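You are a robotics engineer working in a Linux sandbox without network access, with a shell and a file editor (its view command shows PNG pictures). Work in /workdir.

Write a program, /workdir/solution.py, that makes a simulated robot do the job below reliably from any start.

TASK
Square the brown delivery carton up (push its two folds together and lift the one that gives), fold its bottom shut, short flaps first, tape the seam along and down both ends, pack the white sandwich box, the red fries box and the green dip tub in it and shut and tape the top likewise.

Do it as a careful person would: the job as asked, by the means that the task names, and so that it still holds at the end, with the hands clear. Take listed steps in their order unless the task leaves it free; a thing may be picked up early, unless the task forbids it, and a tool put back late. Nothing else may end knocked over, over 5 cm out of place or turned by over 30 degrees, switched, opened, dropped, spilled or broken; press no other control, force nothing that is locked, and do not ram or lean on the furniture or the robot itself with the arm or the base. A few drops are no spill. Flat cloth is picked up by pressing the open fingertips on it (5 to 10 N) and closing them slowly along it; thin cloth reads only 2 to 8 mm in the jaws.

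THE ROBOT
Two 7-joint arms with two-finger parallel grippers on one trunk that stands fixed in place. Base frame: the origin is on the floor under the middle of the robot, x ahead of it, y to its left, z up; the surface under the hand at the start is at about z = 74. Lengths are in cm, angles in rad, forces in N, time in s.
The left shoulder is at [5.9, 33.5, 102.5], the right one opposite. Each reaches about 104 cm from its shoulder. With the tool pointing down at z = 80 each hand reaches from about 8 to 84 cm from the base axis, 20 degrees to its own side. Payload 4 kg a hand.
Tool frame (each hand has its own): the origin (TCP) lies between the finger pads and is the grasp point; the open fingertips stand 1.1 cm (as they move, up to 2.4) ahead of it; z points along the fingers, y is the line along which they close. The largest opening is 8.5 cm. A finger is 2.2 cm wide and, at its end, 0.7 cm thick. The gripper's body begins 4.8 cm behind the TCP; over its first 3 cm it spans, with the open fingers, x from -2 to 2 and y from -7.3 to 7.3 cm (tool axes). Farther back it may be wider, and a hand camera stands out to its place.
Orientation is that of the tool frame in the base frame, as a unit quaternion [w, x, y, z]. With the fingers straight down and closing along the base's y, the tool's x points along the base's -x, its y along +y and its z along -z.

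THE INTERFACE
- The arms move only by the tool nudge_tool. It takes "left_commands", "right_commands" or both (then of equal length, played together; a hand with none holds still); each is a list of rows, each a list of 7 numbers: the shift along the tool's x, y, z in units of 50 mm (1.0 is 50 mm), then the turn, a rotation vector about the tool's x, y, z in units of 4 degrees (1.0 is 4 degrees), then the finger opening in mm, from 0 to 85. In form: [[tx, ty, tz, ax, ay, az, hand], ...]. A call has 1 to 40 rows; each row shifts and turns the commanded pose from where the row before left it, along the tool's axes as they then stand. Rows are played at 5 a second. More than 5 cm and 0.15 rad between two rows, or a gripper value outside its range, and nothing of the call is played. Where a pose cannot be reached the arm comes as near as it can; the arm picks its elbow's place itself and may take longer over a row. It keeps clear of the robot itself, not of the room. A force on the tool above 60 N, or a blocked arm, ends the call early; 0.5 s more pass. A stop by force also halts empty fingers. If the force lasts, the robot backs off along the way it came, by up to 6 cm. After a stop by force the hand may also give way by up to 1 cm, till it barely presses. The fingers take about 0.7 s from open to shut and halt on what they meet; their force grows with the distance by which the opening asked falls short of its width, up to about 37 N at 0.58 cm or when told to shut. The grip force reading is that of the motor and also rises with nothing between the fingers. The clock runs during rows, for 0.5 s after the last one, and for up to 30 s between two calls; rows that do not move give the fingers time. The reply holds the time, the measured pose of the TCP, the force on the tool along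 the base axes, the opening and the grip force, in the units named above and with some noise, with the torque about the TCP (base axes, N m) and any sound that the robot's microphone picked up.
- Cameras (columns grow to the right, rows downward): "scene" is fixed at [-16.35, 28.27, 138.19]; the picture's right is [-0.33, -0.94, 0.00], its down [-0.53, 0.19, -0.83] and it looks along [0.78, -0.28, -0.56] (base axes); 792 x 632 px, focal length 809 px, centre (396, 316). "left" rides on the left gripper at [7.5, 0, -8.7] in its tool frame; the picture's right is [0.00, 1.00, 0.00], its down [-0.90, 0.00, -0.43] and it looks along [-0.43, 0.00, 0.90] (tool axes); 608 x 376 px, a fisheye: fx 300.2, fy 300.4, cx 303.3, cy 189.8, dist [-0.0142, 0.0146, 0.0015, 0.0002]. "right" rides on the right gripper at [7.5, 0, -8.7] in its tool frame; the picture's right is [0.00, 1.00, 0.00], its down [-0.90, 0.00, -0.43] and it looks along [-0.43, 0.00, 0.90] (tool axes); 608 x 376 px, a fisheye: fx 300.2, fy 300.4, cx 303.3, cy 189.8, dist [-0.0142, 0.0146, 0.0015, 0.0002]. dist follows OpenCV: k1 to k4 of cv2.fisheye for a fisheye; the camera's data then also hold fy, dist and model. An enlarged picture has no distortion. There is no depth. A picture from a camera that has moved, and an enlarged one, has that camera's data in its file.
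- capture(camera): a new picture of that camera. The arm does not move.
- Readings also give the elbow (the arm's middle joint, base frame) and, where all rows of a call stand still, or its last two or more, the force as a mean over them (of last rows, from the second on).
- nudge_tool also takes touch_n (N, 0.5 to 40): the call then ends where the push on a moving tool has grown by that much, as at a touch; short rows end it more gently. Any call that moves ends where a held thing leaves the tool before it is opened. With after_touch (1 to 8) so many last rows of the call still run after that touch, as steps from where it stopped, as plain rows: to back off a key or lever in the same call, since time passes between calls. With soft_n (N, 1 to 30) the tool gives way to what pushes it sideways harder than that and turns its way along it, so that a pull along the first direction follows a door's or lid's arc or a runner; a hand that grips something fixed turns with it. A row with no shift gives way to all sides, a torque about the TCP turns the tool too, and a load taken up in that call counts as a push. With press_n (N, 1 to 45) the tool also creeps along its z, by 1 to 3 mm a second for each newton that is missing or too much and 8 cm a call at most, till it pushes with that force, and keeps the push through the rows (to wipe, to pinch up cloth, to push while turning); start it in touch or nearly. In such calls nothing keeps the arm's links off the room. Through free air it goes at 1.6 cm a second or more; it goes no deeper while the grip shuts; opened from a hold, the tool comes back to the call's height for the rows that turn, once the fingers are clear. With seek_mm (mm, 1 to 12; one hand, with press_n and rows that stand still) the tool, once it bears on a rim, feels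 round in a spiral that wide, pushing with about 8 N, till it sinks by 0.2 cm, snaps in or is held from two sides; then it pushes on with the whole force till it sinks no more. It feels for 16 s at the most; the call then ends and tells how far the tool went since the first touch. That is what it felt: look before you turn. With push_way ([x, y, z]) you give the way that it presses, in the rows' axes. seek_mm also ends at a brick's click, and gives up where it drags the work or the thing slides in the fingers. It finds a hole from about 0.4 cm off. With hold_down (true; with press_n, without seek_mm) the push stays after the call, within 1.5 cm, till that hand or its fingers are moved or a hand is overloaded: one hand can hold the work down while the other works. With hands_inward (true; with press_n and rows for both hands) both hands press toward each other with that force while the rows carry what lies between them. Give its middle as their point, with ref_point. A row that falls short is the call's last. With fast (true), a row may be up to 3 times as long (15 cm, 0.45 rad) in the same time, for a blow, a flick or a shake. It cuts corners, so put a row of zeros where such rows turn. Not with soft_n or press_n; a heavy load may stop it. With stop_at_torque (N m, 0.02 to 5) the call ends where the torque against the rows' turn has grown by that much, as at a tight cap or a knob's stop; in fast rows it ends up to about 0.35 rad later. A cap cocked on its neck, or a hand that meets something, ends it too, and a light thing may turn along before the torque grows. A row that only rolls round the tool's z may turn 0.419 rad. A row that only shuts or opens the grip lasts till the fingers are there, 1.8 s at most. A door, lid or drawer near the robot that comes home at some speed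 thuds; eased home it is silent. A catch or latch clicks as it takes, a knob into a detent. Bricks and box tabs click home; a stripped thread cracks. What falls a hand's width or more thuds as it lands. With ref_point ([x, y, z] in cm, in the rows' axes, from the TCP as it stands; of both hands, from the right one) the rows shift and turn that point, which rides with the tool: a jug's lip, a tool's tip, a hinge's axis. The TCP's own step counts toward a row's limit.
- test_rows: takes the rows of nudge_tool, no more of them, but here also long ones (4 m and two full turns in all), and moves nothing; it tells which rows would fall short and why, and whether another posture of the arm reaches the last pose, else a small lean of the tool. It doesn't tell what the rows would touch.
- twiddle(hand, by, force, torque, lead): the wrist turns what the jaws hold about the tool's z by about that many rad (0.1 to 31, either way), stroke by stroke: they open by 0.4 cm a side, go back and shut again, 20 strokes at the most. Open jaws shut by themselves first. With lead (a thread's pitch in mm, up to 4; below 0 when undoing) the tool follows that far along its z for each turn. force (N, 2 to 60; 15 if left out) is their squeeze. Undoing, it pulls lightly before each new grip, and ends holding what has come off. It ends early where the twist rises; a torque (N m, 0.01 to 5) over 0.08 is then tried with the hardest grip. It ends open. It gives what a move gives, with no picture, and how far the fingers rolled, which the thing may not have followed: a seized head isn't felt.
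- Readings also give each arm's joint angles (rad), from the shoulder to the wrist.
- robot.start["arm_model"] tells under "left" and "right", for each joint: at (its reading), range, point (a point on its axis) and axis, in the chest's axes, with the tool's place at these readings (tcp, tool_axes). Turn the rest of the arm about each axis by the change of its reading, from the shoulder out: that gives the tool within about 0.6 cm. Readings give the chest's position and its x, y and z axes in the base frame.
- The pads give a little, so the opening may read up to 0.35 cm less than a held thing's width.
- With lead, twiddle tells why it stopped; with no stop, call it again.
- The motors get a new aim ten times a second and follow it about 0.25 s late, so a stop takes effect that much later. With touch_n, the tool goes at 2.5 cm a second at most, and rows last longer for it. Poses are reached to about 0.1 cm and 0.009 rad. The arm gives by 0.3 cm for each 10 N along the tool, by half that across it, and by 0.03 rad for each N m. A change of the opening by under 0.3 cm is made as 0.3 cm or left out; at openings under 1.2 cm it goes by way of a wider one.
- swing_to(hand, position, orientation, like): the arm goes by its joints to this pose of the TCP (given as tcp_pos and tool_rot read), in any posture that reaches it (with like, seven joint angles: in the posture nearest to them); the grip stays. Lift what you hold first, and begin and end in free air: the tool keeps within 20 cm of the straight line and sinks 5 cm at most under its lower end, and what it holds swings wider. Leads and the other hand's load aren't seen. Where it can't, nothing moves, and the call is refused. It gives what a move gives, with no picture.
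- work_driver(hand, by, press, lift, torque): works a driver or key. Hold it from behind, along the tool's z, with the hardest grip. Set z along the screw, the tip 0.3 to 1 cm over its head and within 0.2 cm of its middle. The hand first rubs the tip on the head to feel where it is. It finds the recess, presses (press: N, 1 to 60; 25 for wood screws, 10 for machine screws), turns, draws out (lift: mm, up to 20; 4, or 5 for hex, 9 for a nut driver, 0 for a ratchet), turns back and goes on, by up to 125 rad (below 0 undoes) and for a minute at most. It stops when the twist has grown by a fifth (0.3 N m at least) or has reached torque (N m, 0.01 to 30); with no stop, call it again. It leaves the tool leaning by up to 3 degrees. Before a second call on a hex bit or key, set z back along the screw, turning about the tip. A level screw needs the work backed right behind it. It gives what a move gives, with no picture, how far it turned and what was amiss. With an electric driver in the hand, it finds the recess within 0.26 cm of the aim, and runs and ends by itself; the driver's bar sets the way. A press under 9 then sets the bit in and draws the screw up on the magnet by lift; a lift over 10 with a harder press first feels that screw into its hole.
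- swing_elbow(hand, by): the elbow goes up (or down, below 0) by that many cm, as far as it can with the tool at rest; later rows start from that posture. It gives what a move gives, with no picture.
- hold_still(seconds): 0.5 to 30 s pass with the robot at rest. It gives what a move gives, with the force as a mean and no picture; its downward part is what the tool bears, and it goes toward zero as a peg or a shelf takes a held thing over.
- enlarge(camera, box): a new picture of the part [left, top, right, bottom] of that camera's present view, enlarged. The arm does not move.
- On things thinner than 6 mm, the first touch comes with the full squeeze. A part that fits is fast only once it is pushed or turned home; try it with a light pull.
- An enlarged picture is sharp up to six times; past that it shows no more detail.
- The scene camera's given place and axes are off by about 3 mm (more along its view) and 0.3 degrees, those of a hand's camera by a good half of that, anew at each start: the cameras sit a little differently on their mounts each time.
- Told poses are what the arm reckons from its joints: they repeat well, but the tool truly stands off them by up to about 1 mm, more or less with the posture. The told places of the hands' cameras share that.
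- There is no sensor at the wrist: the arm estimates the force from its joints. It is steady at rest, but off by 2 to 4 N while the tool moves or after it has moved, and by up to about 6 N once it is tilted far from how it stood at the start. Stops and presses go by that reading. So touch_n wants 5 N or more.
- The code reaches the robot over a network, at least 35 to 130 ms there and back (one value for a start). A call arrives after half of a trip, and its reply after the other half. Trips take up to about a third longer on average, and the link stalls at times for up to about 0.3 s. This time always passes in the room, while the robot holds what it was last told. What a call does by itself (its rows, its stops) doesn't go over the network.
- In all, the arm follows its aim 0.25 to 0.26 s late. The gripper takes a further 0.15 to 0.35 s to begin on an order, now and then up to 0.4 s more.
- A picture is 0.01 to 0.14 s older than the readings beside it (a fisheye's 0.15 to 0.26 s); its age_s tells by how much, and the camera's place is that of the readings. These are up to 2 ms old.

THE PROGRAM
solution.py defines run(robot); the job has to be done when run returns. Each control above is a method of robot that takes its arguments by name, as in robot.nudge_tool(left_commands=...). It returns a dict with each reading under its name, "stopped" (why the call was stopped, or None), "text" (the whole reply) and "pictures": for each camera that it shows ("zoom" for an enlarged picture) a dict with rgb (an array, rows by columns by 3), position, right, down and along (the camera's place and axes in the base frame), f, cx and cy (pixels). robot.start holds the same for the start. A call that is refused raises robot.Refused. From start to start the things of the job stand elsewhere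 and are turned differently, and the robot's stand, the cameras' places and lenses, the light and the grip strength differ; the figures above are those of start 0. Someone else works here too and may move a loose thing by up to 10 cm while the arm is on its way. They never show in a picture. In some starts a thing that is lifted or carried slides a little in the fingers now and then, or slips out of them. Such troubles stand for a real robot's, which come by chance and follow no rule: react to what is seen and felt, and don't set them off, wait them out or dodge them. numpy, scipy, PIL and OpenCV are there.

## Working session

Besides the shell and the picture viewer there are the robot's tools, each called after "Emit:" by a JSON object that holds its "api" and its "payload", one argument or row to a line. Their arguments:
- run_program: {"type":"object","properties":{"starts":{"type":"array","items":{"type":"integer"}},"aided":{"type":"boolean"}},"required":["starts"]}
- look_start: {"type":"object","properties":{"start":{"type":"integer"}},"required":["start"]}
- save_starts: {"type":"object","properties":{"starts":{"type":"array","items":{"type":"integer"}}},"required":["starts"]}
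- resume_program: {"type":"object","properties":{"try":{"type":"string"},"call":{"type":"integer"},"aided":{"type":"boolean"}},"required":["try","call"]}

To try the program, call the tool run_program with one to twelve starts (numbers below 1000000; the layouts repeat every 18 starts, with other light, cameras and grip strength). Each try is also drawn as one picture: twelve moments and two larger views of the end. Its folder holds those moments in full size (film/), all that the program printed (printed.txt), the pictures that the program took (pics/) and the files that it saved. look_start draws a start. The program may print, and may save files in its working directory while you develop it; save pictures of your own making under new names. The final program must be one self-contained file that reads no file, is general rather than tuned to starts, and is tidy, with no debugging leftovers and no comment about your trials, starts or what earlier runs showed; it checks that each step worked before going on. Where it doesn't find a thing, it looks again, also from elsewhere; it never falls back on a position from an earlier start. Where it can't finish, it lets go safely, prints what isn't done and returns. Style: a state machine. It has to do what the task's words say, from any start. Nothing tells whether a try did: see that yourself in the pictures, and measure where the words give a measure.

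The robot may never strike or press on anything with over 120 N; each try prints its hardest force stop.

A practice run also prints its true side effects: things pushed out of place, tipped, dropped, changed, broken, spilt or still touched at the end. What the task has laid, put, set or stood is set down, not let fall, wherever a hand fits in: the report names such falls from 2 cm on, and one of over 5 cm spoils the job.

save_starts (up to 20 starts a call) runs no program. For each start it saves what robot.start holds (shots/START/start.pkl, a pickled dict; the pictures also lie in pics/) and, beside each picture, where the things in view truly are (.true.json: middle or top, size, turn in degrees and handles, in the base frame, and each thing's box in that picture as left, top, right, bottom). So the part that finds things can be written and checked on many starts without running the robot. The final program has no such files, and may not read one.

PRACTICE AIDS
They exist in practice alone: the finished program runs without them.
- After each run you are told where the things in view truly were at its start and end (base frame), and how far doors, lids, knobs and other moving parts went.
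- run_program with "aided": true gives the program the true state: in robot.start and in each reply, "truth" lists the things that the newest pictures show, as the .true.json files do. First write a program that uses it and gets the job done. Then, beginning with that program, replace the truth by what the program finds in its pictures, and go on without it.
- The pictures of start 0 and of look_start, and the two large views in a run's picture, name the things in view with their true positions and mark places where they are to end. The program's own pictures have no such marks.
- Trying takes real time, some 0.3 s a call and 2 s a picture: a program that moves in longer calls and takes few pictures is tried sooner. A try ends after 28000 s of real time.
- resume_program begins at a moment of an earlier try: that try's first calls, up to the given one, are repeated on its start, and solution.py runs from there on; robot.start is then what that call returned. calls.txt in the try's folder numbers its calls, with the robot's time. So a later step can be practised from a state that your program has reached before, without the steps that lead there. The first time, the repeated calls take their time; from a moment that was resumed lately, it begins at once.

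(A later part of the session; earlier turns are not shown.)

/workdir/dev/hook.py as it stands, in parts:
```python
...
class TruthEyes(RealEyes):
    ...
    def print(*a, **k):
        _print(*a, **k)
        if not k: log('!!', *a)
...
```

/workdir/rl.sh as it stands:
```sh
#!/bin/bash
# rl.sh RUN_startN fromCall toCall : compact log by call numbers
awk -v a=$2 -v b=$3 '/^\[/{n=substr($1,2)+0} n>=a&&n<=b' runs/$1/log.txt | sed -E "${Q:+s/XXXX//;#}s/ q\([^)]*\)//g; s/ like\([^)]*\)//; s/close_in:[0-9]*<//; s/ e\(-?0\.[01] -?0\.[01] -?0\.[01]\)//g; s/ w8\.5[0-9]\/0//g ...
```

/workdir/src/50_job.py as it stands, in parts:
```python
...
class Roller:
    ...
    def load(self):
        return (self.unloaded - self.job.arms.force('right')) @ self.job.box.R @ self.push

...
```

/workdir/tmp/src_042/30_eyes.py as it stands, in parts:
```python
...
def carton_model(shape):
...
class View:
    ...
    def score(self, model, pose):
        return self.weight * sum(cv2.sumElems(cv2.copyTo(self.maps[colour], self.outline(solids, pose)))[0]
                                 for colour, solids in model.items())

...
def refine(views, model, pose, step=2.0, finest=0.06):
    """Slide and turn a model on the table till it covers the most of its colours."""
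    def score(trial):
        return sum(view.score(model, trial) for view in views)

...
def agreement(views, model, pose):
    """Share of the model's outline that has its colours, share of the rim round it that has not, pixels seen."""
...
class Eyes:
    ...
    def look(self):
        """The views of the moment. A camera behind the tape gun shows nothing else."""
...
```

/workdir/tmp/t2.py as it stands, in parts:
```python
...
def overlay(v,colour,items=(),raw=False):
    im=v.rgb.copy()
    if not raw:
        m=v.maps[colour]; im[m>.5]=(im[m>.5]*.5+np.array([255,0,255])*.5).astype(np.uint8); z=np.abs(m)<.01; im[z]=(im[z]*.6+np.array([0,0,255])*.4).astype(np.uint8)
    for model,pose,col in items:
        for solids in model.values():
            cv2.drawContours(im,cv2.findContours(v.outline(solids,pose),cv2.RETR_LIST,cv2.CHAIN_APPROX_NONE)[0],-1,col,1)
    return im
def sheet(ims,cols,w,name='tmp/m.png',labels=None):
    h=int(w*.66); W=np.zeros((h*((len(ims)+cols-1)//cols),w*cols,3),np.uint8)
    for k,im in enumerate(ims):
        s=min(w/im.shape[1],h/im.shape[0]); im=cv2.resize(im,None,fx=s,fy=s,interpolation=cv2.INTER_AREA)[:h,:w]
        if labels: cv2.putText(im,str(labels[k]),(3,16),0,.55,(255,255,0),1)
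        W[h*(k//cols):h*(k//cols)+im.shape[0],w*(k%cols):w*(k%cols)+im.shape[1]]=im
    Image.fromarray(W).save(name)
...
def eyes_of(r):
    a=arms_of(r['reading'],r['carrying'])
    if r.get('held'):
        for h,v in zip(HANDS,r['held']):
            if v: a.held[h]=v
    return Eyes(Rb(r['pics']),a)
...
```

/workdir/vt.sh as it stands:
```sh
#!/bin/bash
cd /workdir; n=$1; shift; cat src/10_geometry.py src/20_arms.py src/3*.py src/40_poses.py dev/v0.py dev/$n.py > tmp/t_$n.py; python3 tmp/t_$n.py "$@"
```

```bash
cd /workdir; sed -n 45,420p src/50_job.py
```

```text
    """The state machine. Each state does one step, checks it and returns the next state."""

    ATTEMPTS, STEPS = 5, 100     # at the most: of one step, and in all
    COURSE = [(23, -10, -TAIL), (13, -32, -TAIL), (11, 8, 1), (-12, 28, 1), (-13, 58, -TAIL)]     # of the roller, in short

    def __init__(self, robot):
        self.robot = robot
        self.arms = Arms(robot, self.clearance)
        self.eyes = Eyes(robot, self.arms)
        self.box, self.shape = None, Shape(LYING, shear=FLAT)
        self.bench = self.work = self.gun = self.gun_home = None
        self.food, self.packed = {}, {}     # places outside the carton and in it
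        self.rolled, self.taped = False, set()
        self.setbacks = Counter()

    def run(self, state):
        for step in count():
            if not state:
                return
            if step == self.STEPS:
                state = self.give_up
            try:
                state = state()
            except (Trouble, self.robot.Refused) as trouble:
                print(f'{state.__name__}: {trouble}')
                state = self.recover(state, trouble)

    def recover(self, state, trouble):
        """Get clear of everything; then try the step again, or give up."""
        step = state.__name__, self.shape.turns, len(self.food)
        self.setbacks[step] += 1
        if isinstance(trouble, Slip) and trouble.thing == GUN:
            self.gun = Pose.on_table(*trouble.place.p[:2], self.gun.yaw, GUN_HEIGHT)
        elif isinstance(trouble, Slip):
            self.food[trouble.thing] = Pose.on_table(*trouble.place.p[:2], trouble.place.yaw)
        try:
            self.back_off()
        except (Trouble, self.robot.Refused) as more:
            print(f'back_off: {more}')
        if state == self.give_up:
            return None
        if self.setbacks[step] >= self.ATTEMPTS:
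            return self.give_up
        if state in (self.fetch_gun, self.tape, self.return_gun, self.lift_gun, self.push_gun, self.slide_gun, self.overturn_gun):
            return self.return_gun if self.arms.carrying['right'] else self.locate_gun
        if state in (self.check_square, self.draw_in, self.turn) and self.shape.turns == LYING:
            return self.square if state == self.check_square else self.check_square
        if state == self.inspect:
            return self.inspect if self.rolled else self.fetch_gun
        if state in (self.pack, self.put_in, self.pass_on, self.slide_food):
            return self.pack if any(self.arms.carrying.values()) else self.locate_food
        return state

    # ------------------------------------------------------------------------------------- helpers

    @property
    def deck(self):
        return MIDDLE[self.shape.turns] + 5.3

    def room(self, points):
        """How far points are from the carton and from the leaflet."""
        corners = np.vstack(carton_model(self.shape)['brown'])
        beyond = np.abs(self.box.local(points) - (corners.max(0) + corners.min(0)) / 2) - np.ptp(corners, axis=0) / 2
        carton = np.linalg.norm(excess(beyond), axis=1) + np.minimum(beyond.max(1), 0)
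        return np.minimum(carton, self.bench.leaflet(points))

    def clearance(self, points):
        """The same, and from what lies low on the table, hangs high over it or stands at its far side."""
        height = points[:, 2] - TABLE
        if not self.bench:
            return np.minimum(height - 27, 64 - height)
        depth = self.bench.edge.local(points)[:, 1]
        return np.minimum.reduce([self.room(points), height - 5, 78 - height, np.maximum(44 - depth, 64 - height), 58 - depth])

    def lead(self, **order):
        """Arms.move with the ways given in the carton's axes."""
        for hand in set(HANDS) & set(order):
            order[hand] = [self.box @ pose for pose in listed(order[hand])]
        return self.arms.move(**order)

    def rise(self, *hands, height):
        """Lift hands that are lower to that height over the table."""
        aims = {hand: self.arms.aim[hand] for hand in hands if self.arms.aim[hand].p[2] < TABLE + height}
        if aims:
            self.arms.move(**{hand: [within_reach(hand, aim.moved(share * (TABLE + height - aim.p[2]) * Z), REACH - 1)
                                     for share in (0.5, 1)] for hand, aim in aims.items()})

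    def back_off(self):
        arms = self.arms
        arms.settle(*HANDS)
        if self.gun_upright():
            self.rise('right', height=self.deck + 23)
            self.lead(right=self.roller((20, 0, 5)))
        for hand in HANDS:
            if not arms.carrying[hand] and arms.aim[hand].p[2] < TABLE + self.deck + 13:
                arms.set_fingers(hand, min(85, 10 * arms.width(hand) + 10))
                arms.move(step=1, **{hand: within_reach(hand, arms.aim[hand].moved(Z - 5 * arms.aim[hand].R[:, 2]), REACH)})
        self.rise(*(hand for hand in HANDS if arms.carrying[hand] != GUN), height=self.deck + 14)

    def close_in(self, name, place, find, ways, near=2.0):
        """Go to the start of the ways that suit a thing's place and look, till it is seen in that place."""
        for attempt in range(6):
            hovering = {hand: [within_reach(hand, way[0], REACH), *way[1:]] for hand, way in ways(place).items()}
            self.arms.travel(**hovering)
            seen = find(place)
            if seen and place.gap(seen)[0] < near and place.gap(seen)[1] < 4 * near:
                return seen
            place = seen or self.look_around(name, place, find, list(hovering))
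            if name == CARTON:
                self.box = place
        raise Trouble(f'the {name} does not stay in one place')

    def look_around(self, name, place, find, hands):
        """Look for a thing again from higher up and from other sides."""
        for offset in (vec(-8, 0, 0), vec(-4, 9, 0), vec(-4, -9, 0), vec(18, 6, 0), vec(14, -18, 0)):
            self.arms.travel(**{hand: overlooking(hand, place.p + offset - 16 * SIDE[hand] * (len(hands) - 1) * Y) for hand in hands})
            seen = find(place)
            if seen:
                return seen
        raise Trouble(f'the {name} is not to be seen')

    def slide(self, name, place, hands, handy):
        """Slide a thing by a fingertip on its top, the shortest free way to a place that is handy."""
        balls = placed(thing_balls(name), place)
        height, behind, press = (2.6, 2.7, 0.35) if name == GUN else (SIZE[name][2], 1, 0.15)     # behind the knob on the gun's hub

        def gap(shift):
            points = balls[:, :3] + shift
            gaps = [self.room(points), np.abs(self.bench.off_board(points)),
                    *(outside(other.local(points), SIZE[n][0] / 2, SIZE[n][1] / 2) for n, other in self.food.items() if n != name)]
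            if name != GUN:
                gaps.append(outside(self.gun.local(points) + 4 * X, 15, 7))
            return min(np.min(gaps - balls[:, 3]), self.bench.edge.local(place.p + shift)[1] - 8)

        for length, angle in product((3, 6, 10, 15, 21), range(0, 360, 20)):
            shift = length * rot(Z, angle) @ X
            if min(gap(share * shift) for share in np.linspace(0.1, 1, 7)) > min(gap(0 * X), 0) - 0.2:
                top = place.p + height * Z - behind * unit(shift)
                ways = {hand: way for hand in hands if (way := sliding(hand, top, shift, self.room))}
                if ways and handy(place.moved(shift - unit(shift))):
                    break
        else:
            raise Trouble(f'the {name} lies where no hand gets at it')
        arms, hand = self.arms, min(ways, key=lambda hand: ways[hand][0].R[2, 2])
        self.stand_by(hand)
        arms.travel(**{hand: ways[hand]})
        if not arms.move(step=0.3, touch=6, **{hand: ways[hand][1].moved(-2 * Z)}):
            raise Trouble(f'the fingertip misses the {name}')
        pressed = arms.aim[hand].moved(-press * Z)
        arms.move(step=0.6, hold=1, **{hand: [pressed, pressed.moved(shift), pressed.moved(shift + 3 * Z)]})
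        self.rise(hand, height=18)
        return place.moved(shift)

    def stand_by(self, hand):
        """Take the other hand out of this one's way."""
        if hand == 'right':
            self.arms.travel(left=parked('left'))
        else:
            self.arms.travel(right=within_reach('right', self.box @ watching('right', self.deck)))

    def find_carton(self, near=2.0, **ways):
        """Go to the start of ways given in the carton's axes and see where it stands."""
        self.box = self.close_in(CARTON, self.box, lambda guess: self.eyes.carton(guess, self.shape),
                                 lambda box: {hand: [box @ pose for pose in listed(way)] for hand, way in ways.items()}, near)

    def watch(self):
        """Turn both hands' cameras on the carton."""
        self.arms.travel(**{hand: within_reach(hand, self.box @ watching(hand, self.deck)) for hand in HANDS})

    def looks_like(self, *shapes):
        """Take on the likeliest of the shapes and tell if it is the first."""
        self.shape, self.box = self.eyes.likeliest(self.box, shapes)
        return self.shape == shapes[0]

    # ------------------------------------------------------------------------- finding and squaring

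    def survey(self):
        found = self.eyes.survey()
        for places in ([(55, 22), (72, -40)], [(62, 10), (60, -52)], [(45, 34), (62, -18)], None):
            missing = [name for name in (CARTON, GUN, *SIZE) if name not in found]
            if not missing:
                break
            if places is None:
                raise Trouble('not found: ' + ', '.join(missing))
            self.arms.travel(**{hand: overlooking(hand, place) for hand, place in zip(HANDS, places)})
            found = {**found, **self.eyes.survey()}
        self.box, self.gun = found.pop(CARTON), found.pop(GUN)
        self.food = {name: found[name] for name in SIZE}
        self.bench = Bench(self.box, self.eyes.table_edge(self.box), self.gun, self.food)
        return self.square

    def make_room(self):
        """Slide the flat to the right, for the left hand to fit in between it and the food."""
        tip = at_fold(-1, -10, 2.5, 12)
        self.find_carton(left=[tip.moved(8 * Z), tip])
        before = self.box
        self.lead(step=1.5, left=tip)
        self.lead(step=0.2, touch=7, left=tip.moved(-2.4 * Z))
        self.arms.shift(step=0.5, left=3.5 * before.R[:, 0])
        self.find_carton(near=5, left=tip.moved(vec(2, 0, 8)))
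        if before.local(self.box.p)[0] < 1:
            raise Trouble('the flat does not slide')
        return self.square

    def square(self):
        """Push the folds together, lift the right one, and work the creases till the walls stay square."""
        arms = self.arms
        self.looks_like(*(Shape(LYING, shear) for shear in (FLAT, 15, 30, 45, 60, 75, 90)))
        start = self.shape.shear
        if crowded(self.box, self.food):
            return self.make_room

        def slid(flat, angle):
            """The carton's place at an angle of its walls: it slides away from the food as they rise."""
            return flat.moved(np.interp(angle, [max(start, 25), 120], [0, self.bench.squaring_shift(flat, self.food)]) * flat.R[:, 0])

        def hands(flat, angles, gap=0.0, height=0.0):
            (lean, low), high = fold_posture(flat), wall_tilt(slid(flat, 135))
            ways = {'left': [], 'right': []}
            for angle in angles:
                tips = (at_folds(angle, lean, np.interp(angle, [30, 90], [low, high]), gap) if angle <= 90 else
                        at_walls(angle, high, np.interp(angle, [90, 105, 135], [17, 16.6, 15.8])))
                for hand, tip in zip(HANDS, tips):
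                    ways[hand].append(slid(flat, angle) @ tip.moved(height * Z))
            return ways

        def ahead(flat):
            hovers, ways = hands(flat, [start], 1.5, 10), hands(flat, [start, 90, 135])
            return {hand: hovers[hand] + ways[hand] for hand in HANDS}

        flat = self.box = self.close_in(CARTON, self.box, lambda guess: self.eyes.carton(guess, self.shape), ahead)
        arms.move(step=2, **hands(flat, [start], 1.5, 2.5))
        arms.move(step=1.2, hold=1, **hands(flat, [start], 1.5))
        arms.move(step=0.3, **hands(flat, [start]))
        for angles in ((15, 20), (25, 30), (35, 40), (45, 50), range(55, 91, 5), (91, 95, 100, 105), (110, 115, 120), (125, 130, 135)):
            if angles[-1] > start:
                arms.move(step=0.7, **hands(flat, [angle for angle in angles if angle > start]))
                self.box = slid(flat, angles[-1])
                if arms.squeeze(flat) > 32:
                    raise Trouble('the folds do not give')
        self.shape = Shape(LYING)
        arms.wait(10)
        self.lead(step=1, right=leaning(slid(flat, 135))[::-1])
        return self.check_square

    def check_square(self):
        self.watch()
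        if not self.looks_like(*(Shape(LYING, shear) for shear in (90, 60, 30, FLAT))):
            raise Trouble('the carton does not stay square')
        self.work = self.bench.work_place(BOTTOM_UP, self.food)
        return self.draw_in if overreach(self.box) else self.turn

    def draw_in(self):
        """Lean the carton to the end of its hinges and push it to the left, into the right hand's reach."""
        way, goal = leaning(self.box), self.box.moved(-(overreach(self.box) + 3.5) * self.box.R[:, 0])
        self.arms.travel(left=within_reach('left', goal @ watching('left', self.deck)), right=[self.box @ pose for pose in way])
        self.lead(step=1, right=way)
        self.box = goal
        self.lead(step=0.8, right=way[::-1])
        return self.check_square

    # ------------------------------------------------------------------------------------- turning

    def turn(self):
        """Give the carton a quarter turn away from the robot, on its way to the work place."""
        before, after = self.shape, Shape(self.shape.turns + 1)
        self.carry(self.box.toward(self.work, 0.5) if before.turns == BOTTOM_UP else self.work, 90)
        if before.turns == LYING:
            self.looks_like(after, before)
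        else:
            self.looks_like(after)
            self.shape = max(after, before, key=lambda shape: self.eyes.tails(self.box, shape.turns))
        if self.shape != after:
            raise Trouble('the carton has not turned')
        return {BOTTOM_UP: self.fold_short, ON_ITS_SIDE: self.turn, UPRIGHT: self.pack}[self.shape.turns]

    def carry(self, goal, angle):
        """Take the carton between both hands and set it down at the goal, turned by 0 or 90 degrees."""
        turns = self.shape.turns
        heights = MIDDLE[turns], MIDDLE[turns + angle // 90]
        offset = {ON_ITS_SIDE: -2 * Y, UPRIGHT: 2 * Z}.get(turns, 0 * Z)

        def hands(box, *stages):
            """Both ways through stages of share of the way, lift and gap."""
            tilts = [least_tilt(place, lambda tilt: pivot((height + 4) * Z, tilt, 3)) for place, height in zip((box, goal), heights)]
            ways = {'left': [], 'right': []}
            for share, lift, gap in stages:
                c, s = cos_sin(share * angle)
                middle = (heights[0] * c + heights[1] * s + lift) * Z + rot(X, -share * angle) @ offset
                place = box.toward(goal, share)
                ways['left'].append(place @ turner(middle, 15 + angle * (0.5 - share), gap))
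                ways['right'].append(place @ pivot(middle, tilts[0] + share * (tilts[1] - tilts[0]), gap))
            return ways

        def go(*stages, **order):
            self.arms.move(**hands(self.box, *stages), **order)

        aloft = [(share, 1.2 if angle else 2, -0.5) for share in np.linspace(0, 1, 13)]
        self.box = self.close_in(CARTON, self.box, lambda guess: self.eyes.carton(guess, self.shape),
                                 lambda box: hands(box, (0, 4, 5), *aloft[::3], (1, 4, 5)))
        go((0, 0, 2), step=2)
        go((0, 0, -0.5), step=0.4, hold=3)
        if self.arms.spread(self.box) < 0.2:
            go((0, 0, 4), step=1)
            raise Trouble('the hands do not feel the carton')
        go(*aloft, step=1, turn=4)
        go((1, 0.1, -0.5), step=0.3, hold=2)
        go((1, 0.1, 1), step=0.4)
        go((1, 0.1, 4), (1, 4, 5), step=2, hold=1)
        self.box = goal

    def put_right(self):
        """Carry the carton back to the work place if it has left it. Tells whether it had."""
        distance, angle = self.box.gap(self.work)
        if distance > 4 or angle > 12:
            self.carry(self.work, 0)
            return True
        return False

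    # ------------------------------------------------------------------------------------- folding

    def fold_short(self):
        """Press both short flaps in past level, so that they stay nearly flat."""
        deck, deepest = self.deck, 130 if self.shape.turns == BOTTOM_UP else 120

        def flaps(angles, shift=0 * X):
            return {hand: [at_short_flap(SIDE[hand], deck, angle).moved(shift * vec(SIDE[hand], 1, 1)) for angle in angles]
                    for hand in HANDS}

        hovers = flaps([-20], vec(2, 0, 5))
        self.find_carton(**{hand: hovers[hand] + way for hand, way in flaps([0, 60, deepest]).items()})
        if self.put_right():
            return self.fold_short
        self.lead(step=2, **flaps([-20]))
        self.lead(step=1, **flaps(range(-10, deepest + 1, 10)))
        self.arms.wait(10)
        self.lead(step=1.2, **flaps(range(deepest - 10, 49, -10)))
        self.lead(step=2, **{hand: way + hovers[hand] for hand, way in flaps([20], 2 * Z).items()})
        self.watch()
        if not self.looks_like(self.shape._replace(short=77), self.shape._replace(short=20)):
            raise Trouble('the short flaps do not stay down')
        return self.fold_long

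    def fold_long(self):
        """Crease the next long flap over the short ones, which the right hand holds down for the first."""
        arms, deck = self.arms, self.deck
        side, name = (-1, 'near') if self.shape.near < 30 else (1, 'far')
        rest = getattr(self.shape, name)

        def flap(angles, grip=0, back=0.0):
            return [at_long_flap(side, deck, angle, grip, back) for angle in angles]

        holder = [on_short_flaps(deck, height) for height in (12, 3, -1.5)] if side < 0 else watching('right', deck)
        self.find_carton(left=flap([rest], 40, 7) + flap([rest, 75]), right=holder)
        if self.put_right():
            return self.fold_long
        self.lead(step=2, left=flap([rest], 40, 7) + flap([rest], 40))
        arms.set_fingers('left', 0)
        if not 0.1 < arms.width('left') < 0.9:
            raise Trouble(f'the fingers missed the {name} flap')
        if side < 0:
            self.lead(step=1.5, hold=2, right=holder)
        self.lead(left=flap(range(rest + 5, 46, 5)))
        if side < 0:
            arms.move(step=2, right=[within_reach('right', self.box @ holder[0].moved(x * X), REACH) for x in (0, 12)])
        self.lead(left=flap(range(50, 76, 5)))
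        arms.wait(8)
        self.lead(left=flap(range(70, 39, -5)))
        arms.set_fingers('left', 30)
        self.lead(hold=1, left=flap([40], 40, 7))
        if not self.looks_like(self.shape._replace(**{name: 38}), self.shape._replace(**{name: 5})):
            raise Trouble(f'the {name} flap has sprung back')
        return self.fold_long if self.shape.far < 30 else self.fetch_gun

    # -------------------------------------------------------------------------------------- taping
```

```bash
cd /workdir; grep -n "turn" runs/043_start284/printed.txt | head -20; grep -n "^\[2[12]" runs/043_start284/log.txt | head -0; ./rl.sh 043_start284 205 240
```

```text
3:turn: the right arm does not get there
4:turn: an arm was stopped: stopped in row 19 (right hand): the force on the tool passed its limit at 65 N (the readings are from after the stop); the commanded pose is now the measured one
5:turn: the right arm does not get there
6:turn: an arm was stopped: stopped in row 19 (right hand): the force on the tool passed its limit at 68 N (the readings are from after the stop); the commanded pose is now the measured one
7:turn: the right arm does not get there
[205] 475s set_down:684<return_gun:562 |r p(41.9 -16.2 3.2) e(0.0 0.1 -2.8) F(-0 -1 -1) w2.20/20
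[206] 478s release:697<set_down:685 |r p(41.9 -16.2 3.1) F(-0 -1 1) w4.96/0  d(-0.0 0.0) 0
[207] 480s set_down:687<return_gun:562 |r p(41.9 -16.2 10.1) e(0.0 0.1 7.1) F(-0 0 -0) w4.96/0
   see gun  (71.9 -63.3) -1 err(0.0 0.0) 0.1 (0.92 1.00 10547.00) 1.3s
>> inspect at call 210
[211] 487s watch:212<inspect:569 |r p(18.0 -4.8 31.0) e(-23.8 11.6 21.0) F(1 -0 -0)  d(-0.1 0.0) 0
[212] 493s watch:212<inspect:569 swing_to |l p(-23.0 -2.0 25.9) e(-5.7 -8.7 -3.3) F(0 1 -2)
[213] 495s watch:212<inspect:569 |l p(-23.0 -2.0 25.9) F(0 1 -2)
   see likeliest  (1, 90, 90, 90, 90)  1.3s
   see taped  True  0.1s
>> turn at call 216
[217] 501s carry:343 |r p(19.5 -0.1 19.1) e(1.0 4.9 -11.8) F(0 -1 0)  d(0.4 -0.2) 0
[218] 507s carry:343 swing_to |l p(-19.3 -0.8 18.0) e(3.2 1.4 -7.9) F(3 1 -1)
[219] 509s carry:343 |l p(-19.3 -0.8 18.0) F(3 1 -1) w6.04/0
   see carton  (61.7 -20.0) -71 err(-0.7 0.3) -2.6 (0.96 0.80 85640.20) 2.9s
[223] 513s carry:345<turn:311 |l p(-16.3 -0.7 14.1) e(2.7 0.8 -4.0) F(2 2 0) w6.04/0 |r p(16.6 -0.2 15.2) e(-3.3 -0.7 -4.0) F(0 -0 -1)  d(0.7 -0.2) 3
[224] 516s carry:346<turn:311 |l p(-14.2 -0.6 14.0) e(2.2 0.2 -0.1) F(-3 1 1) w6.08/1 |r p(14.5 -0.3 15.1) e(-2.1 -0.1 -0.0) F(6 -0 -0)  d(0.1 -0.1) 2
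[225] 522s carry:350<turn:311 |l p(-12.8 -0.9 11.2) e(1.1 -0.1 -2.9) F(-7 1 2) w5.84/2 |r p(16.0 -0.5 11.8) e(1.9 -0.3 -3.3) F(5 -0 5)  d(1.6 -0.7) 2
[226] 524s carry:351<turn:311 |l p(-12.7 -0.9 10.0) e(-0.3 0.1 -0.8) F(-6 -0 2) w5.96/2 |r p(16.0 -0.5 10.7) e(0.5 -0.0 -0.9) F(5 0 4)  d(1.7 -0.8) 3
[227] 525s carry:352<turn:311 |l p(-14.0 -1.0 9.8) e(-1.6 -0.1 0.0) F(2 -0 -2) w5.84/0 |r p(17.1 -0.4 10.5) e(1.5 0.0 -0.0) F(-0 -0 -0)  d(1.5 -0.8) 3
[228] 527s carry:353<turn:311 |l p(-18.0 -1.2 13.7) e(-4.1 -0.2 3.9) F(2 -1 -1) w5.84/0 |r p(21.0 -0.3 14.4) e(4.0 0.1 3.8) F(-1 -0 1)
   see likeliest  (2, 90, 0, 0, 0)  1.2s
>> turn at call 231
[232] 534s carry:343 |l p(-19.5 -2.7 13.3) e(-6.8 -10.4 -0.3) F(2 -0 -2) w5.84/0  d(0.0 -7.0) -48
[233] 537s carry:343 swing_to |r p(14.7 -35.5 44.7) e(1.7 -13.9 30.3) F(-0 -0 0)
[234] 540s carry:343 swing_to |r p(13.6 -21.1 45.2) e(-1.1 14.4 0.5) F(0 -2 0)
[235] 541s carry:343 swing_to |r p(10.0 -7.5 20.8) e(-3.7 13.6 -24.4) F(-0 1 5) STOP stopped (right hand): the force on the tool passed its limit at 60 N (the readings are from after the stop); the co
!! turn: the right arm does not get there
[236] 543s back_off:140<recover:81 |l p(-19.5 -2.7 13.4) F(2 1 -0) w6.84/0  d(-0.4 -6.3) -48
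[237] 545s back_off:141<recover:81 |l p(-22.4 -6.3 16.4) e(-2.9 -3.6 3.1) F(2 -2 -0) w6.84/0
[238] 547s back_off:140<recover:81 |r p(10.0 -7.5 21.1) e(0.0 -0.0 0.3) F(0 2 5) w0.92/0  d(-0.4 -6.4) -48
[239] 549s back_off:141<recover:81 |r p(9.9 -11.6 24.1) e(-0.0 -4.2 3.4) F(-2 -1 -1) w1.00/0  d(-0.4 -6.8) -50
[240] 550s rise:129<back_off:142 |l p(-22.3 -6.3 28.3) e(0.0 -0.0 11.8) F(1 -2 -0) w6.84/0 |r p(8.2 -11.6 28.2) e(-1.7 -0.1 4.2) F(-0 -1 -1) w1.00/0
>> turn at call 240
```

```bash
cd /workdir; ./rl.sh 043_start272 180 204; cat dev/hook.py | head -150
```

```text
[181] 407s carry:343 |r p(19.5 -0.3 19.2) e(1.5 5.2 -11.8) F(-2 -0 -3)  d(0.0 -0.1) 0
[182] 408s carry:343 swing_to |l p(-20.4 -3.2 30.1) e(2.5 -0.6 4.2) F(0 2 -2)
[183] 412s carry:343 swing_to |l p(-16.9 -0.3 27.3) e(3.5 2.9 -2.8) F(0 1 -3)
[184] 414s carry:343 swing_to |l p(-19.4 -0.8 18.0) e(-2.5 -0.5 -9.3) F(-1 1 -1)
[185] 415s carry:343 |l p(-19.4 -0.8 18.0) F(-1 1 -1) w6.04/0
   see carton  (67.5 -10.4) -63 err(0.2 0.3) -0.6 (0.96 0.85 93789.40) 1.2s
[189] 418s carry:345<turn:311 |l p(-16.3 -0.8 14.0) e(3.2 0.3 -4.0) F(-1 3 -3) w6.04/0 |r p(16.6 -0.4 15.1) e(-2.7 -0.1 -4.1) F(-2 4 -2)  d(-0.2 -0.3) 1
[190] 420s carry:346<turn:311 |l p(-14.2 -0.7 14.0) e(2.2 0.0 -0.0) F(-6 3 -1) w6.08/0 |r p(14.6 -0.5 15.0) e(-2.0 -0.1 -0.1) F(5 1 -4)  d(0.2 -0.3) 1
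[191] 426s carry:350<turn:311 |l p(-13.9 0.4 10.9) e(-0.0 1.2 -3.1) F(-8 2 1) w6.08/1 |r p(14.8 -0.2 11.8) e(0.8 0.1 -3.3) F(4 3 0)  d(0.4 1.8) 0 t153
[192] 428s carry:351<turn:311 |l p(-13.9 0.3 9.8) e(-0.3 0.0 -1.1) F(-6 1 -0) w6.08/1 |r p(14.8 -0.3 10.5) e(0.5 -0.1 -1.1) F(3 3 -1)  d(0.5 2.3) 0 t162
[193] 429s carry:352<turn:311 |l p(-15.2 0.3 9.9) e(-1.6 -0.0 0.1) F(1 1 1) w6.04/0 |r p(15.9 -0.2 10.4) e(1.6 -0.0 -0.1) F(-1 1 -2)  d(0.2 2.3) 2 t180
[194] 432s carry:353<turn:311 |l p(-19.2 0.2 13.7) e(-4.1 -0.1 3.9) F(-0 2 -2) w6.04/0 |r p(19.9 -0.2 14.2) e(4.1 -0.1 3.7) F(-1 1 -3)
   see likeliest  (2, 90, 0, 0, 0)  1.1s
>> turn at call 197
[198] 438s carry:343 |r p(11.1 -6.3 19.5) e(-5.1 4.4 5.1) F(1 -1 1) STOP stopped in row 20 (right hand): the force on the tool passed its limit at 64 N (the readings are from after the stop); the comm
!! turn: an arm was stopped: stopped in row 20 (right hand): the force on the tool passed its limit at 64 N (the readings are from after the stop); the commanded pose is now the measured one
[199] 440s back_off:140<recover:81 |l p(-17.1 9.7 13.7) F(-1 3 -2) w7.04/0
[200] 442s back_off:141<recover:81 |l p(-18.5 12.9 18.3) e(-1.4 3.2 4.6) F(-0 1 -1) w7.04/0
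[201] 444s back_off:140<recover:81 |r p(11.1 -6.3 19.6) F(0 0 1) w1.04/0
[202] 446s back_off:141<recover:81 |r p(12.0 -10.5 22.5) e(0.9 -4.2 3.0) F(-1 2 -4) w1.00/0
[203] 447s rise:129<back_off:142 |l p(-18.5 12.9 28.3) e(-0.0 -0.0 10.1) F(-1 1 -1) w7.04/0 |r p(10.2 -10.9 28.1) e(-1.9 -0.3 5.6) F(0 2 -4) w1.00/0
>> turn at call 203
[204] 452s carry:343 |l p(-19.3 -2.6 13.5) e(-0.8 -15.6 -14.7) F(2 0 -1) w6.04/0 |r p(10.6 -5.7 19.7) e(0.3 5.3 -8.5) F(1 1 -1) w0.64/1 STOP stopped in row 20 (right hand): the force on the tool passe
!! turn: an arm was stopped: stopped in row 20 (right hand): the force on the tool passed its limit at 61 N (the readings are from after the stop); the commanded pose is now the measured one

# ======================================================================================== dev hook
import json, pickle, sys, time, traceback
np.set_printoptions(precision=2, suppress=True, linewidth=200)
LOGF = open('log.txt', 'w')
def log(*a):
    print(*a, file=LOGF); LOGF.flush()
_print = print
def f3(v, n=1): return '(' + ' '.join(f'{x:.{n}f}' for x in v) + ')'
TN = {SANDWICH: 'white sandwich box', FRIES: 'red fries box', TUB: 'green dip tub', GUN: 'red tape gun'}

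class Tap:
    """wraps the robot: logs each call, keeps the truth"""
    def __init__(s, robot):
        s.r = robot; s.start = robot.start; s.Refused = robot.Refused; s.truth = {}; s.n = 0; s.job = None; s.fresh = set(); s.inhand = {}; s.seen = {}
        s.take(robot.start); s.last = robot.start
    def take(s, r):
        if 'left_tcp_pos' in r: s.fresh = set()
        for t in r.get('truth', []) or []:
            k = t['name'].replace('brown delivery carton', 'C'); s.truth[k] = t; s.fresh.add(k)
        if 'left_tcp_pos' in r: s.last = r
    def where(s):
        f = sys._getframe(2); out = []
        while f:
            if isinstance(f.f_locals.get('self'), (Job, Roller)) and f.f_code.co_name not in ('lead', 'go', 'run', '<lambda>', 'state', '__init__'):
                out.append(f'{f.f_code.co_name}:{f.f_lineno - JOB0}')
            f = f.f_back
        return '<'.join(out[:2])
    def brief(s):
        o = ''
        for k, t in s.truth.items():
            if 'now' in t and abs(t['now']) > 1.5 and 'back wall' not in k and 'right wall' not in k:
                if 'bottom' in k and s.job and s.job.shape.turns > 1 and abs(t['now'] - 90) < 2: continue
                o += f" {''.join(w[0] if w != 'back' else 'K' for w in k.split()[1:])}={t['now']:.0f}"
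        tb = true_box(s)
        if tb and s.job and s.job.box:
            o += f" d{f3(s.job.box.local(tb.p)[:2])} {wrap(tb.yaw - s.job.box.yaw):.0f} t{s.truth['C'].get('tilt')}"
        if s.job:
            for h, thing in s.job.arms.carrying.items():
                if thing and TN[thing] in s.fresh:
                    w, x, y, z = s.last[h + '_tool_rot']; P = Pose(np.array(s.last[h + '_tcp_pos']), Rotation.from_quat([x, y, z, w]).as_matrix())
                    o += f" in{f3(P.local(np.array(s.truth[TN[thing]]['centre'])))}"
        return o
    def slide(s):
        for n, k in TN.items():
            if k in s.fresh and s.job:
                c = np.array(s.truth[k]['centre']); was = s.seen.get(k)
                if was is None or np.linalg.norm(c - was) > .6:
                    s.seen[k] = c
                    if was is not None and n not in s.job.arms.carrying.values(): log(f"   MOVED {n} {f3(was)} -> {f3(c)} yaw {s.truth[k]['yaw']} tilt {s.truth[k]['tilt']}")
        for h, thing in s.job.arms.carrying.items() if s.job else ():
            if not thing: s.inhand.pop(h, None)
            elif TN[thing] in s.fresh:
                w, x, y, z = s.last[h + '_tool_rot']; P = Pose(np.array(s.last[h + '_tcp_pos']), Rotation.from_quat([x, y, z, w]).as_matrix())
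                now = P.local(np.array(s.truth[TN[thing]]['centre'])); was = s.inhand.get(h)
                if was is None or np.linalg.norm(now - was) > .4:
                    s.inhand[h] = now
                    if was is not None: log(f'   SLIDE {thing} {f3(was)} -> {f3(now)}')
                    if STUB: record(s.job.eyes, 'hand', {h: s.capture(camera=h)['pictures'][h]}, name=thing, inhand=now)
    def __getattr__(s, name):
        def call(**kw):
            s.n += 1
            try: r = getattr(s.r, name)(**kw)
            except s.Refused as e:
                log(f'[{s.n}] {s.where()} REFUSED {name} {e}'); s.n -= 1; raise
            s.take(r)
            if name in ('capture', 'enlarge', 'test_rows'): return r
            o = f"[{s.n}] {r['time_s']:.0f}s {s.where()}" + ('' if name == 'nudge_tool' else ' ' + name)
            B = s.job.box if s.job and s.job.box else Pose(vec(0, 0, 0), np.eye(3))
            for h in HANDS:
                if h + '_commands' in kw or kw.get('hand') == h:
                    p = np.array(r[h + '_tcp_pos']); aim = s.job.arms.aim[h]
                    o += f" |{h[0]} p{f3(B.local(p))} e{f3((p - aim.p) @ B.R)} F{f3(np.array(r[h + '_ft_force']) @ B.R, 0)}"
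                    if s.job.arms.carrying[h] == GUN and s.where().split(':')[0] in ('land', 'roll', 'lift', 'cut_tape', 'tape', ''):
                        w, x, y, z = r[h + '_tool_rot']; G = Pose(p, Rotation.from_quat([x, y, z, w]).as_matrix()) @ s.job.arms.held[h].inverse()
                        o += f" ROL{f3(B.local(G.point(ROLLER)) - s.job.deck * Z, 2)} M{f3(np.array(r[h + '_moment']) @ B.R, 2)}"
                    if r[h + '_width'] > .05: o += f" w{r[h + '_width']:.2f}/{r[h + '_finger_force']:.0f}"
                    o += ' q' + f3(r[h + '_joint angles'])
                    if kw.get('like'): o += ' like' + f3(np.array(r[h + '_joint angles']) - kw['like'])
            if r.get('stopped'): o += ' STOP ' + str(r['stopped'])[:150]
            extra = [l[:150] for l in r['text'].split('\n') if not l.startswith(('time_s', 'left_', 'right_', 'chest', 'left joints', 'right joints', 'stop'))]
            b = s.brief()
            log(o + (' ' + str(extra) if extra else '') + (' =>' + b if b != getattr(s, 'lastb', None) else '')); s.lastb = b
            s.slide()
            return r
        return call

def true_box(tap):
    t = tap.truth
    if 'C' not in t: return None
    c = t['C']
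    if 'C left wall' in t and 'C right wall' in t and t['C left wall']['now'] > 70 and c['tilt'] > 20:
        l, r = np.array(t['C left wall']['centre']), np.array(t['C right wall']['centre'])
        yaw = heading(r - l); 
        if c['tilt'] > 80 and c['tilt'] < 100 and abs(wrap(c['yaw'] - yaw, 180)) < 8: yaw += wrap(c['yaw'] - yaw, 180)
        return Pose.on_table(*((l + r) / 2)[:2], yaw)
    return Pose.on_table(*c['centre'][:2], c['yaw'])
def true_shape(tap):
    t = tap.truth; c = t['C']
    lw = t['C left wall']['now'] if 'C left wall' in t else 2
    z = c['centre'][2] - TABLE
    turns = LYING if z < 2.5 else UPRIGHT if z < 8 else BOTTOM_UP if z < 15.5 else ON_ITS_SIDE
    end = 'bottom' if turns == BOTTOM_UP else 'top'
    g = lambda n: t.get(f'C {n} {end} flap', {}).get('now', 0)
    near, far = ('front', 'back') if turns == BOTTOM_UP else ('back', 'front')
    return Shape(turns, lw, min(g('left'), g('right')), g(near), g(far))
def true_thing(tap, name):
    t = tap.truth.get(TN[name])
    if not t: return None
    if name == GUN:
        if 45 < t['tilt'] < 135: return None
        return Pose.on_table(*t['centre'][:2], t['yaw'], GUN_HEIGHT) @ Pose(0 * X, rot(X, 180 * (t['tilt'] > 90))) @ Pose(vec(3.65, .9, 0), np.eye(3))
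    return Pose.on_table(*t['centre'][:2], t['yaw'], t['foot_top_z'][0] - TABLE)

RECORDS = []
def record(eyes, kind, pics, **kw):
    tap = eyes.robot; out = {}
    for cam, p in pics.items():
        out[cam] = {k: v for k, v in p.items() if k != 'rgb'}
        out[cam]['png'] = cv2.imencode('.png', np.ascontiguousarray(p['rgb']), [cv2.IMWRITE_PNG_COMPRESSION, 1])[1]
    plain = lambda v: ('Pose', v.p, v.R) if isinstance(v, Pose) else ('Shape', *v) if isinstance(v, Shape) else [plain(x) for x in v] if isinstance(v, (list, tuple)) else v
    rec = dict(kind=kind, n=tap.n, where=tap.where(), pics=out, truth=dict(tap.truth), fresh=set(tap.fresh), carrying=dict(eyes.arms.carrying), held=plain([eyes.arms.held[h] for h in HANDS]),
               reading={k: v for k, v in tap.last.items() if k not in ('pictures', 'truth')}, **{k: plain(v) for k, v in kw.items()})
    pickle.dump(rec, open(f'look_{tap.n:04d}_{kind}.pkl', 'wb'))

RealEyes = Eyes
_best_fit = best_fit; AG = []
def best_fit(*a):
    r = _best_fit(*a); AG.append(agreement(a[0], a[1], r)); return r
class CamTap:
    def __init__(s, tap): s.tap = tap; s.pics = {}
    def capture(s, camera):
        r = s.tap.capture(camera=camera); s.pics[camera] = r['pictures'][camera]; return r
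    def __getattr__(s, n): return getattr(s.tap, n)
class TruthEyes(RealEyes):
    """real vision, checked against the truth; with STUB the truth is used"""
    def __init__(s, robot, arms):
        RealEyes.__init__(s, CamTap(robot), arms)
    def both(s, kind, real, truth, period=360, **kw):
        AG.clear(); t0 = time.process_time()
        try: seen = real()
        except Exception:
            if not STUB: raise
            log(traceback.format_exc()); seen = None
        record(s, kind, {c: s.robot.pics[c] for c in s.views}, **kw)
        t = truth() if s.robot.truth and ('C' in s.robot.truth or kind in ('gun', 'food', 'down')) else None
        o = f'   see {kind} {kw.get("name", "")}'
        if isinstance(seen, Pose): o += f' {f3(seen.p[:2])} {seen.yaw:.0f}' + (f' err{f3(t.local(seen.p)[:2])} {wrap(seen.yaw - t.yaw, period):.1f}' if t else '')
        else: o += f' {tuple(seen) if isinstance(seen, Shape) else seen}' + (' WRONG ' + str(t) if t and seen != t else '')
        log(o, f3(AG[-1], 2) if AG else '', f'{time.process_time() - t0:.1f}s')
```

```bash
cd /workdir; cat > dev/v60.py <<'E'
ims=[];labels=[]
for f in sys.argv[1:]:
    r=load(f); e=eyes_of(r); vs=e.look()
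    sh=r['shapes'][0]; box=r['guess']
    pose,sc=refine(vs,carton_model(sh),box,2.0,0.1)
    print(f,sh,box.p,box.yaw,'->',pose.p,pose.yaw,sc,sum(v.score(carton_model(sh),box) for v in vs),agreement(vs,carton_model(sh),pose),agreement(vs,carton_model(sh),box))
    for k,t in r['truth'].items():
        if k.startswith('C'): print('  ',k,t.get('centre'),t.get('yaw'),t.get('tilt'),t.get('now'))
    for v in vs:
        ims.append(overlay(v,'brown',[(carton_model(sh),box,(0,255,0)),(carton_model(sh),pose,(255,0,0))],raw=True)); labels.append(f[5:18])
sheet(ims,3,640,labels=labels)
E
./vt.sh v60 runs/043_start272/look_0197_likeliest.pkl runs/043_start284/look_0231_likeliest.pkl; sed -n 150,200p dev/hook.py
```

```text
runs/043_start272/look_0197_likeliest.pkl Shape(turns=2, shear=90, short=0, near=0, far=0) [ 67.6  -10.67  74.  ] -62.0518823811637 -> [ 68.32 -10.5   74.  ] -31.563132055802107 80377.726171875 66744.3640625 (np.float64(0.94720253740116), np.float64(0.5542201094268545), np.float64(85410.2)) (np.float64(0.8244181338045224), np.float64(0.6333782592918977), np.float64(85103.2))
   C [69.6, -9.6, 91.5] -61.0 180 None
   C inside None -62.0 None None
   C left bottom flap [69.9, -0.4, 82.9] None None 89.9
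   C front bottom flap [74.0, -7.1, 87.2] None None 90.2
   C left wall [63.7, 1.1, 82.8] None None 89.7
   C left top flap [55.8, -3.3, 82.8] None None 0.2
   C back bottom flap [74.0, -7.2, 78.5] None None 90.2
   C front top flap [61.4, -14.1, 91.6] None None -0.2
   C back wall [69.6, -9.6, 74.2] None None 90.3
   C back top flap [61.4, -14.2, 74.3] None None 1.1
   C right top flap [67.6, -24.6, 82.9] None None 0.3
   C right bottom flap [77.5, -14.2, 82.9] None None 89.9
   C right wall [75.5, -20.3, 82.8] None None 89.7
runs/043_start284/look_0231_likeliest.pkl Shape(turns=2, shear=90, short=0, near=0, far=0) [ 61.37 -21.63  74.  ] -68.2294798578411 -> [ 63.81 -15.09  74.  ] -20.31858648941571 66860.0359375 36115.0671875 (np.float64(0.9546415186242543), np.float64(0.5749318801089918), np.float64(70556.6)) (np.float64(0.6996231059149296), np.float64(0.5160644631492507), np.float64(63670.6))
   C [53.3, -24.9, 87.6] -68.0 90 None
   C inside None -68.0 None None
   C back bottom flap [65.5, -20.1, 92.7] None None 90.2
   C right bottom flap [64.3, -29.0, 92.3] None None 89.9
   C back wall [69.5, -18.5, 87.6] None None 90.2
   C front bottom flap [57.3, -23.3, 92.7] None None 90.2
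   C right wall [65.9, -33.0, 87.6] None None 89.8
   C left bottom flap [58.5, -14.4, 92.3] None None 89.9
   C left wall [56.9, -10.4, 87.6] None None 89.8
   C back top flap [69.5, -18.5, 78.3] None None -0.1
   C right top flap [65.9, -33.0, 78.7] None None -0.0
   C front top flap [53.4, -24.9, 78.3] None None 0.4
   C left top flap [56.9, -10.4, 78.7] None None 0.7
        log(o, f3(AG[-1], 2) if AG else '', f'{time.process_time() - t0:.1f}s')
        return t if STUB and t else seen
    def survey(s):
        out = RealEyes.survey(s); record(s, 'survey', s.robot.pics)
        log('   survey', {k: (f3(v.p[:2]), round(v.yaw)) for k, v in out.items()})
        if STUB:
            out.update({n: true_thing(s.robot, n) for n in SIZE}); out[CARTON] = true_box(s.robot)
            out.setdefault(GUN, Pose.on_table(95, -25, 45, 3))
        return out
    def carton(s, guess, shape):
        return s.both('carton', lambda: RealEyes.carton(s, guess, shape), lambda: true_box(s.robot), guess=guess, shape=shape)
    def likeliest(s, box, shapes):
        def truth():
            t = true_shape(s.robot)
            return min(shapes, key=lambda x: 1000 * abs(x.turns - t.turns) + sum(abs(a - b) for a, b in zip(x[1:], t[1:])))
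        got = []
        def real():
            got.extend(RealEyes.likeliest(s, box, shapes)); return got[0]
        shape = s.both('likeliest', real, truth, guess=box, shapes=list(shapes))
        return shape, true_box(s.robot) if STUB else got[1]
    def taped(s, box, deck):
        return s.both('taped', lambda: RealEyes.taped(s, box, deck), lambda: True, guess=box, deck=deck)
    def gun(s, guess):
        r = s.both('gun', lambda: RealEyes.gun(s, guess), lambda: true_thing(s.robot, GUN) if TN[GUN] in s.robot.fresh else None, guess=guess)
        return r if r and r.R[2, 2] > .5 else None
    def fallen_gun(s, guess):
        r = RealEyes.fallen_gun(s, guess); record(s, 'fallen', {c: s.robot.pics[c] for c in s.views}, guess=guess); t = s.robot.truth.get(TN[GUN])
        log('   see fallen', r and f"{f3(r.point(vec(-3.65, -.9, 0)))} {r.yaw:.0f} face {f3(r.R[:, 2])}", t and f"true {t['centre']} {t['yaw']} tilt {t['tilt']} {TN[GUN] in s.robot.fresh}")
        return r
    def overturned_gun(s, guess):
        r = s.both('down', lambda: RealEyes.overturned_gun(s, guess), lambda: true_thing(s.robot, GUN) if TN[GUN] in s.robot.fresh else None, guess=guess)
        return r if r and face_down(r) else None
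    def food(s, name, guess):
        def truth():
            g = true_thing(s.robot, name)
            return g._replace(R=guess.R) if name == TUB else g @ Pose(0 * X, rot(Z, 180)) if abs(wrap(g.yaw - guess.yaw)) > 90 else g
        r = s.both('food', lambda: RealEyes.food(s, name, guess), truth, 180, guess=guess, name=name)
        for n in SIZE if s.robot.truth and 'locate' in s.robot.where() else ():
            t = s.robot.truth.get(TN[n]); b = true_box(s.robot)
            if t and TN[n] in s.robot.fresh: log('   inside', n, f3(b.local(np.array(t['centre']))), f"{wrap(t['yaw'] - b.yaw, 180):.0f}", t['tilt'])
        return r

def enc(v):
    if isinstance(v, Pose): return {'~P': [v.p.tolist(), v.R.tolist(), None if v.grip is None else float(v.grip)]}
    if isinstance(v, Shape): return {'~S': [float(x) if isinstance(x, float) else int(x) for x in v]}
    if isinstance(v, Bench): return {'~B': enc(vars(v))}
    if isinstance(v, set): return {'~s': list(v)}
    if isinstance(v, dict): return {k: enc(x) for k, x in v.items()}
    if isinstance(v, np.generic): return v.item()
    return v
def dec(v):
```

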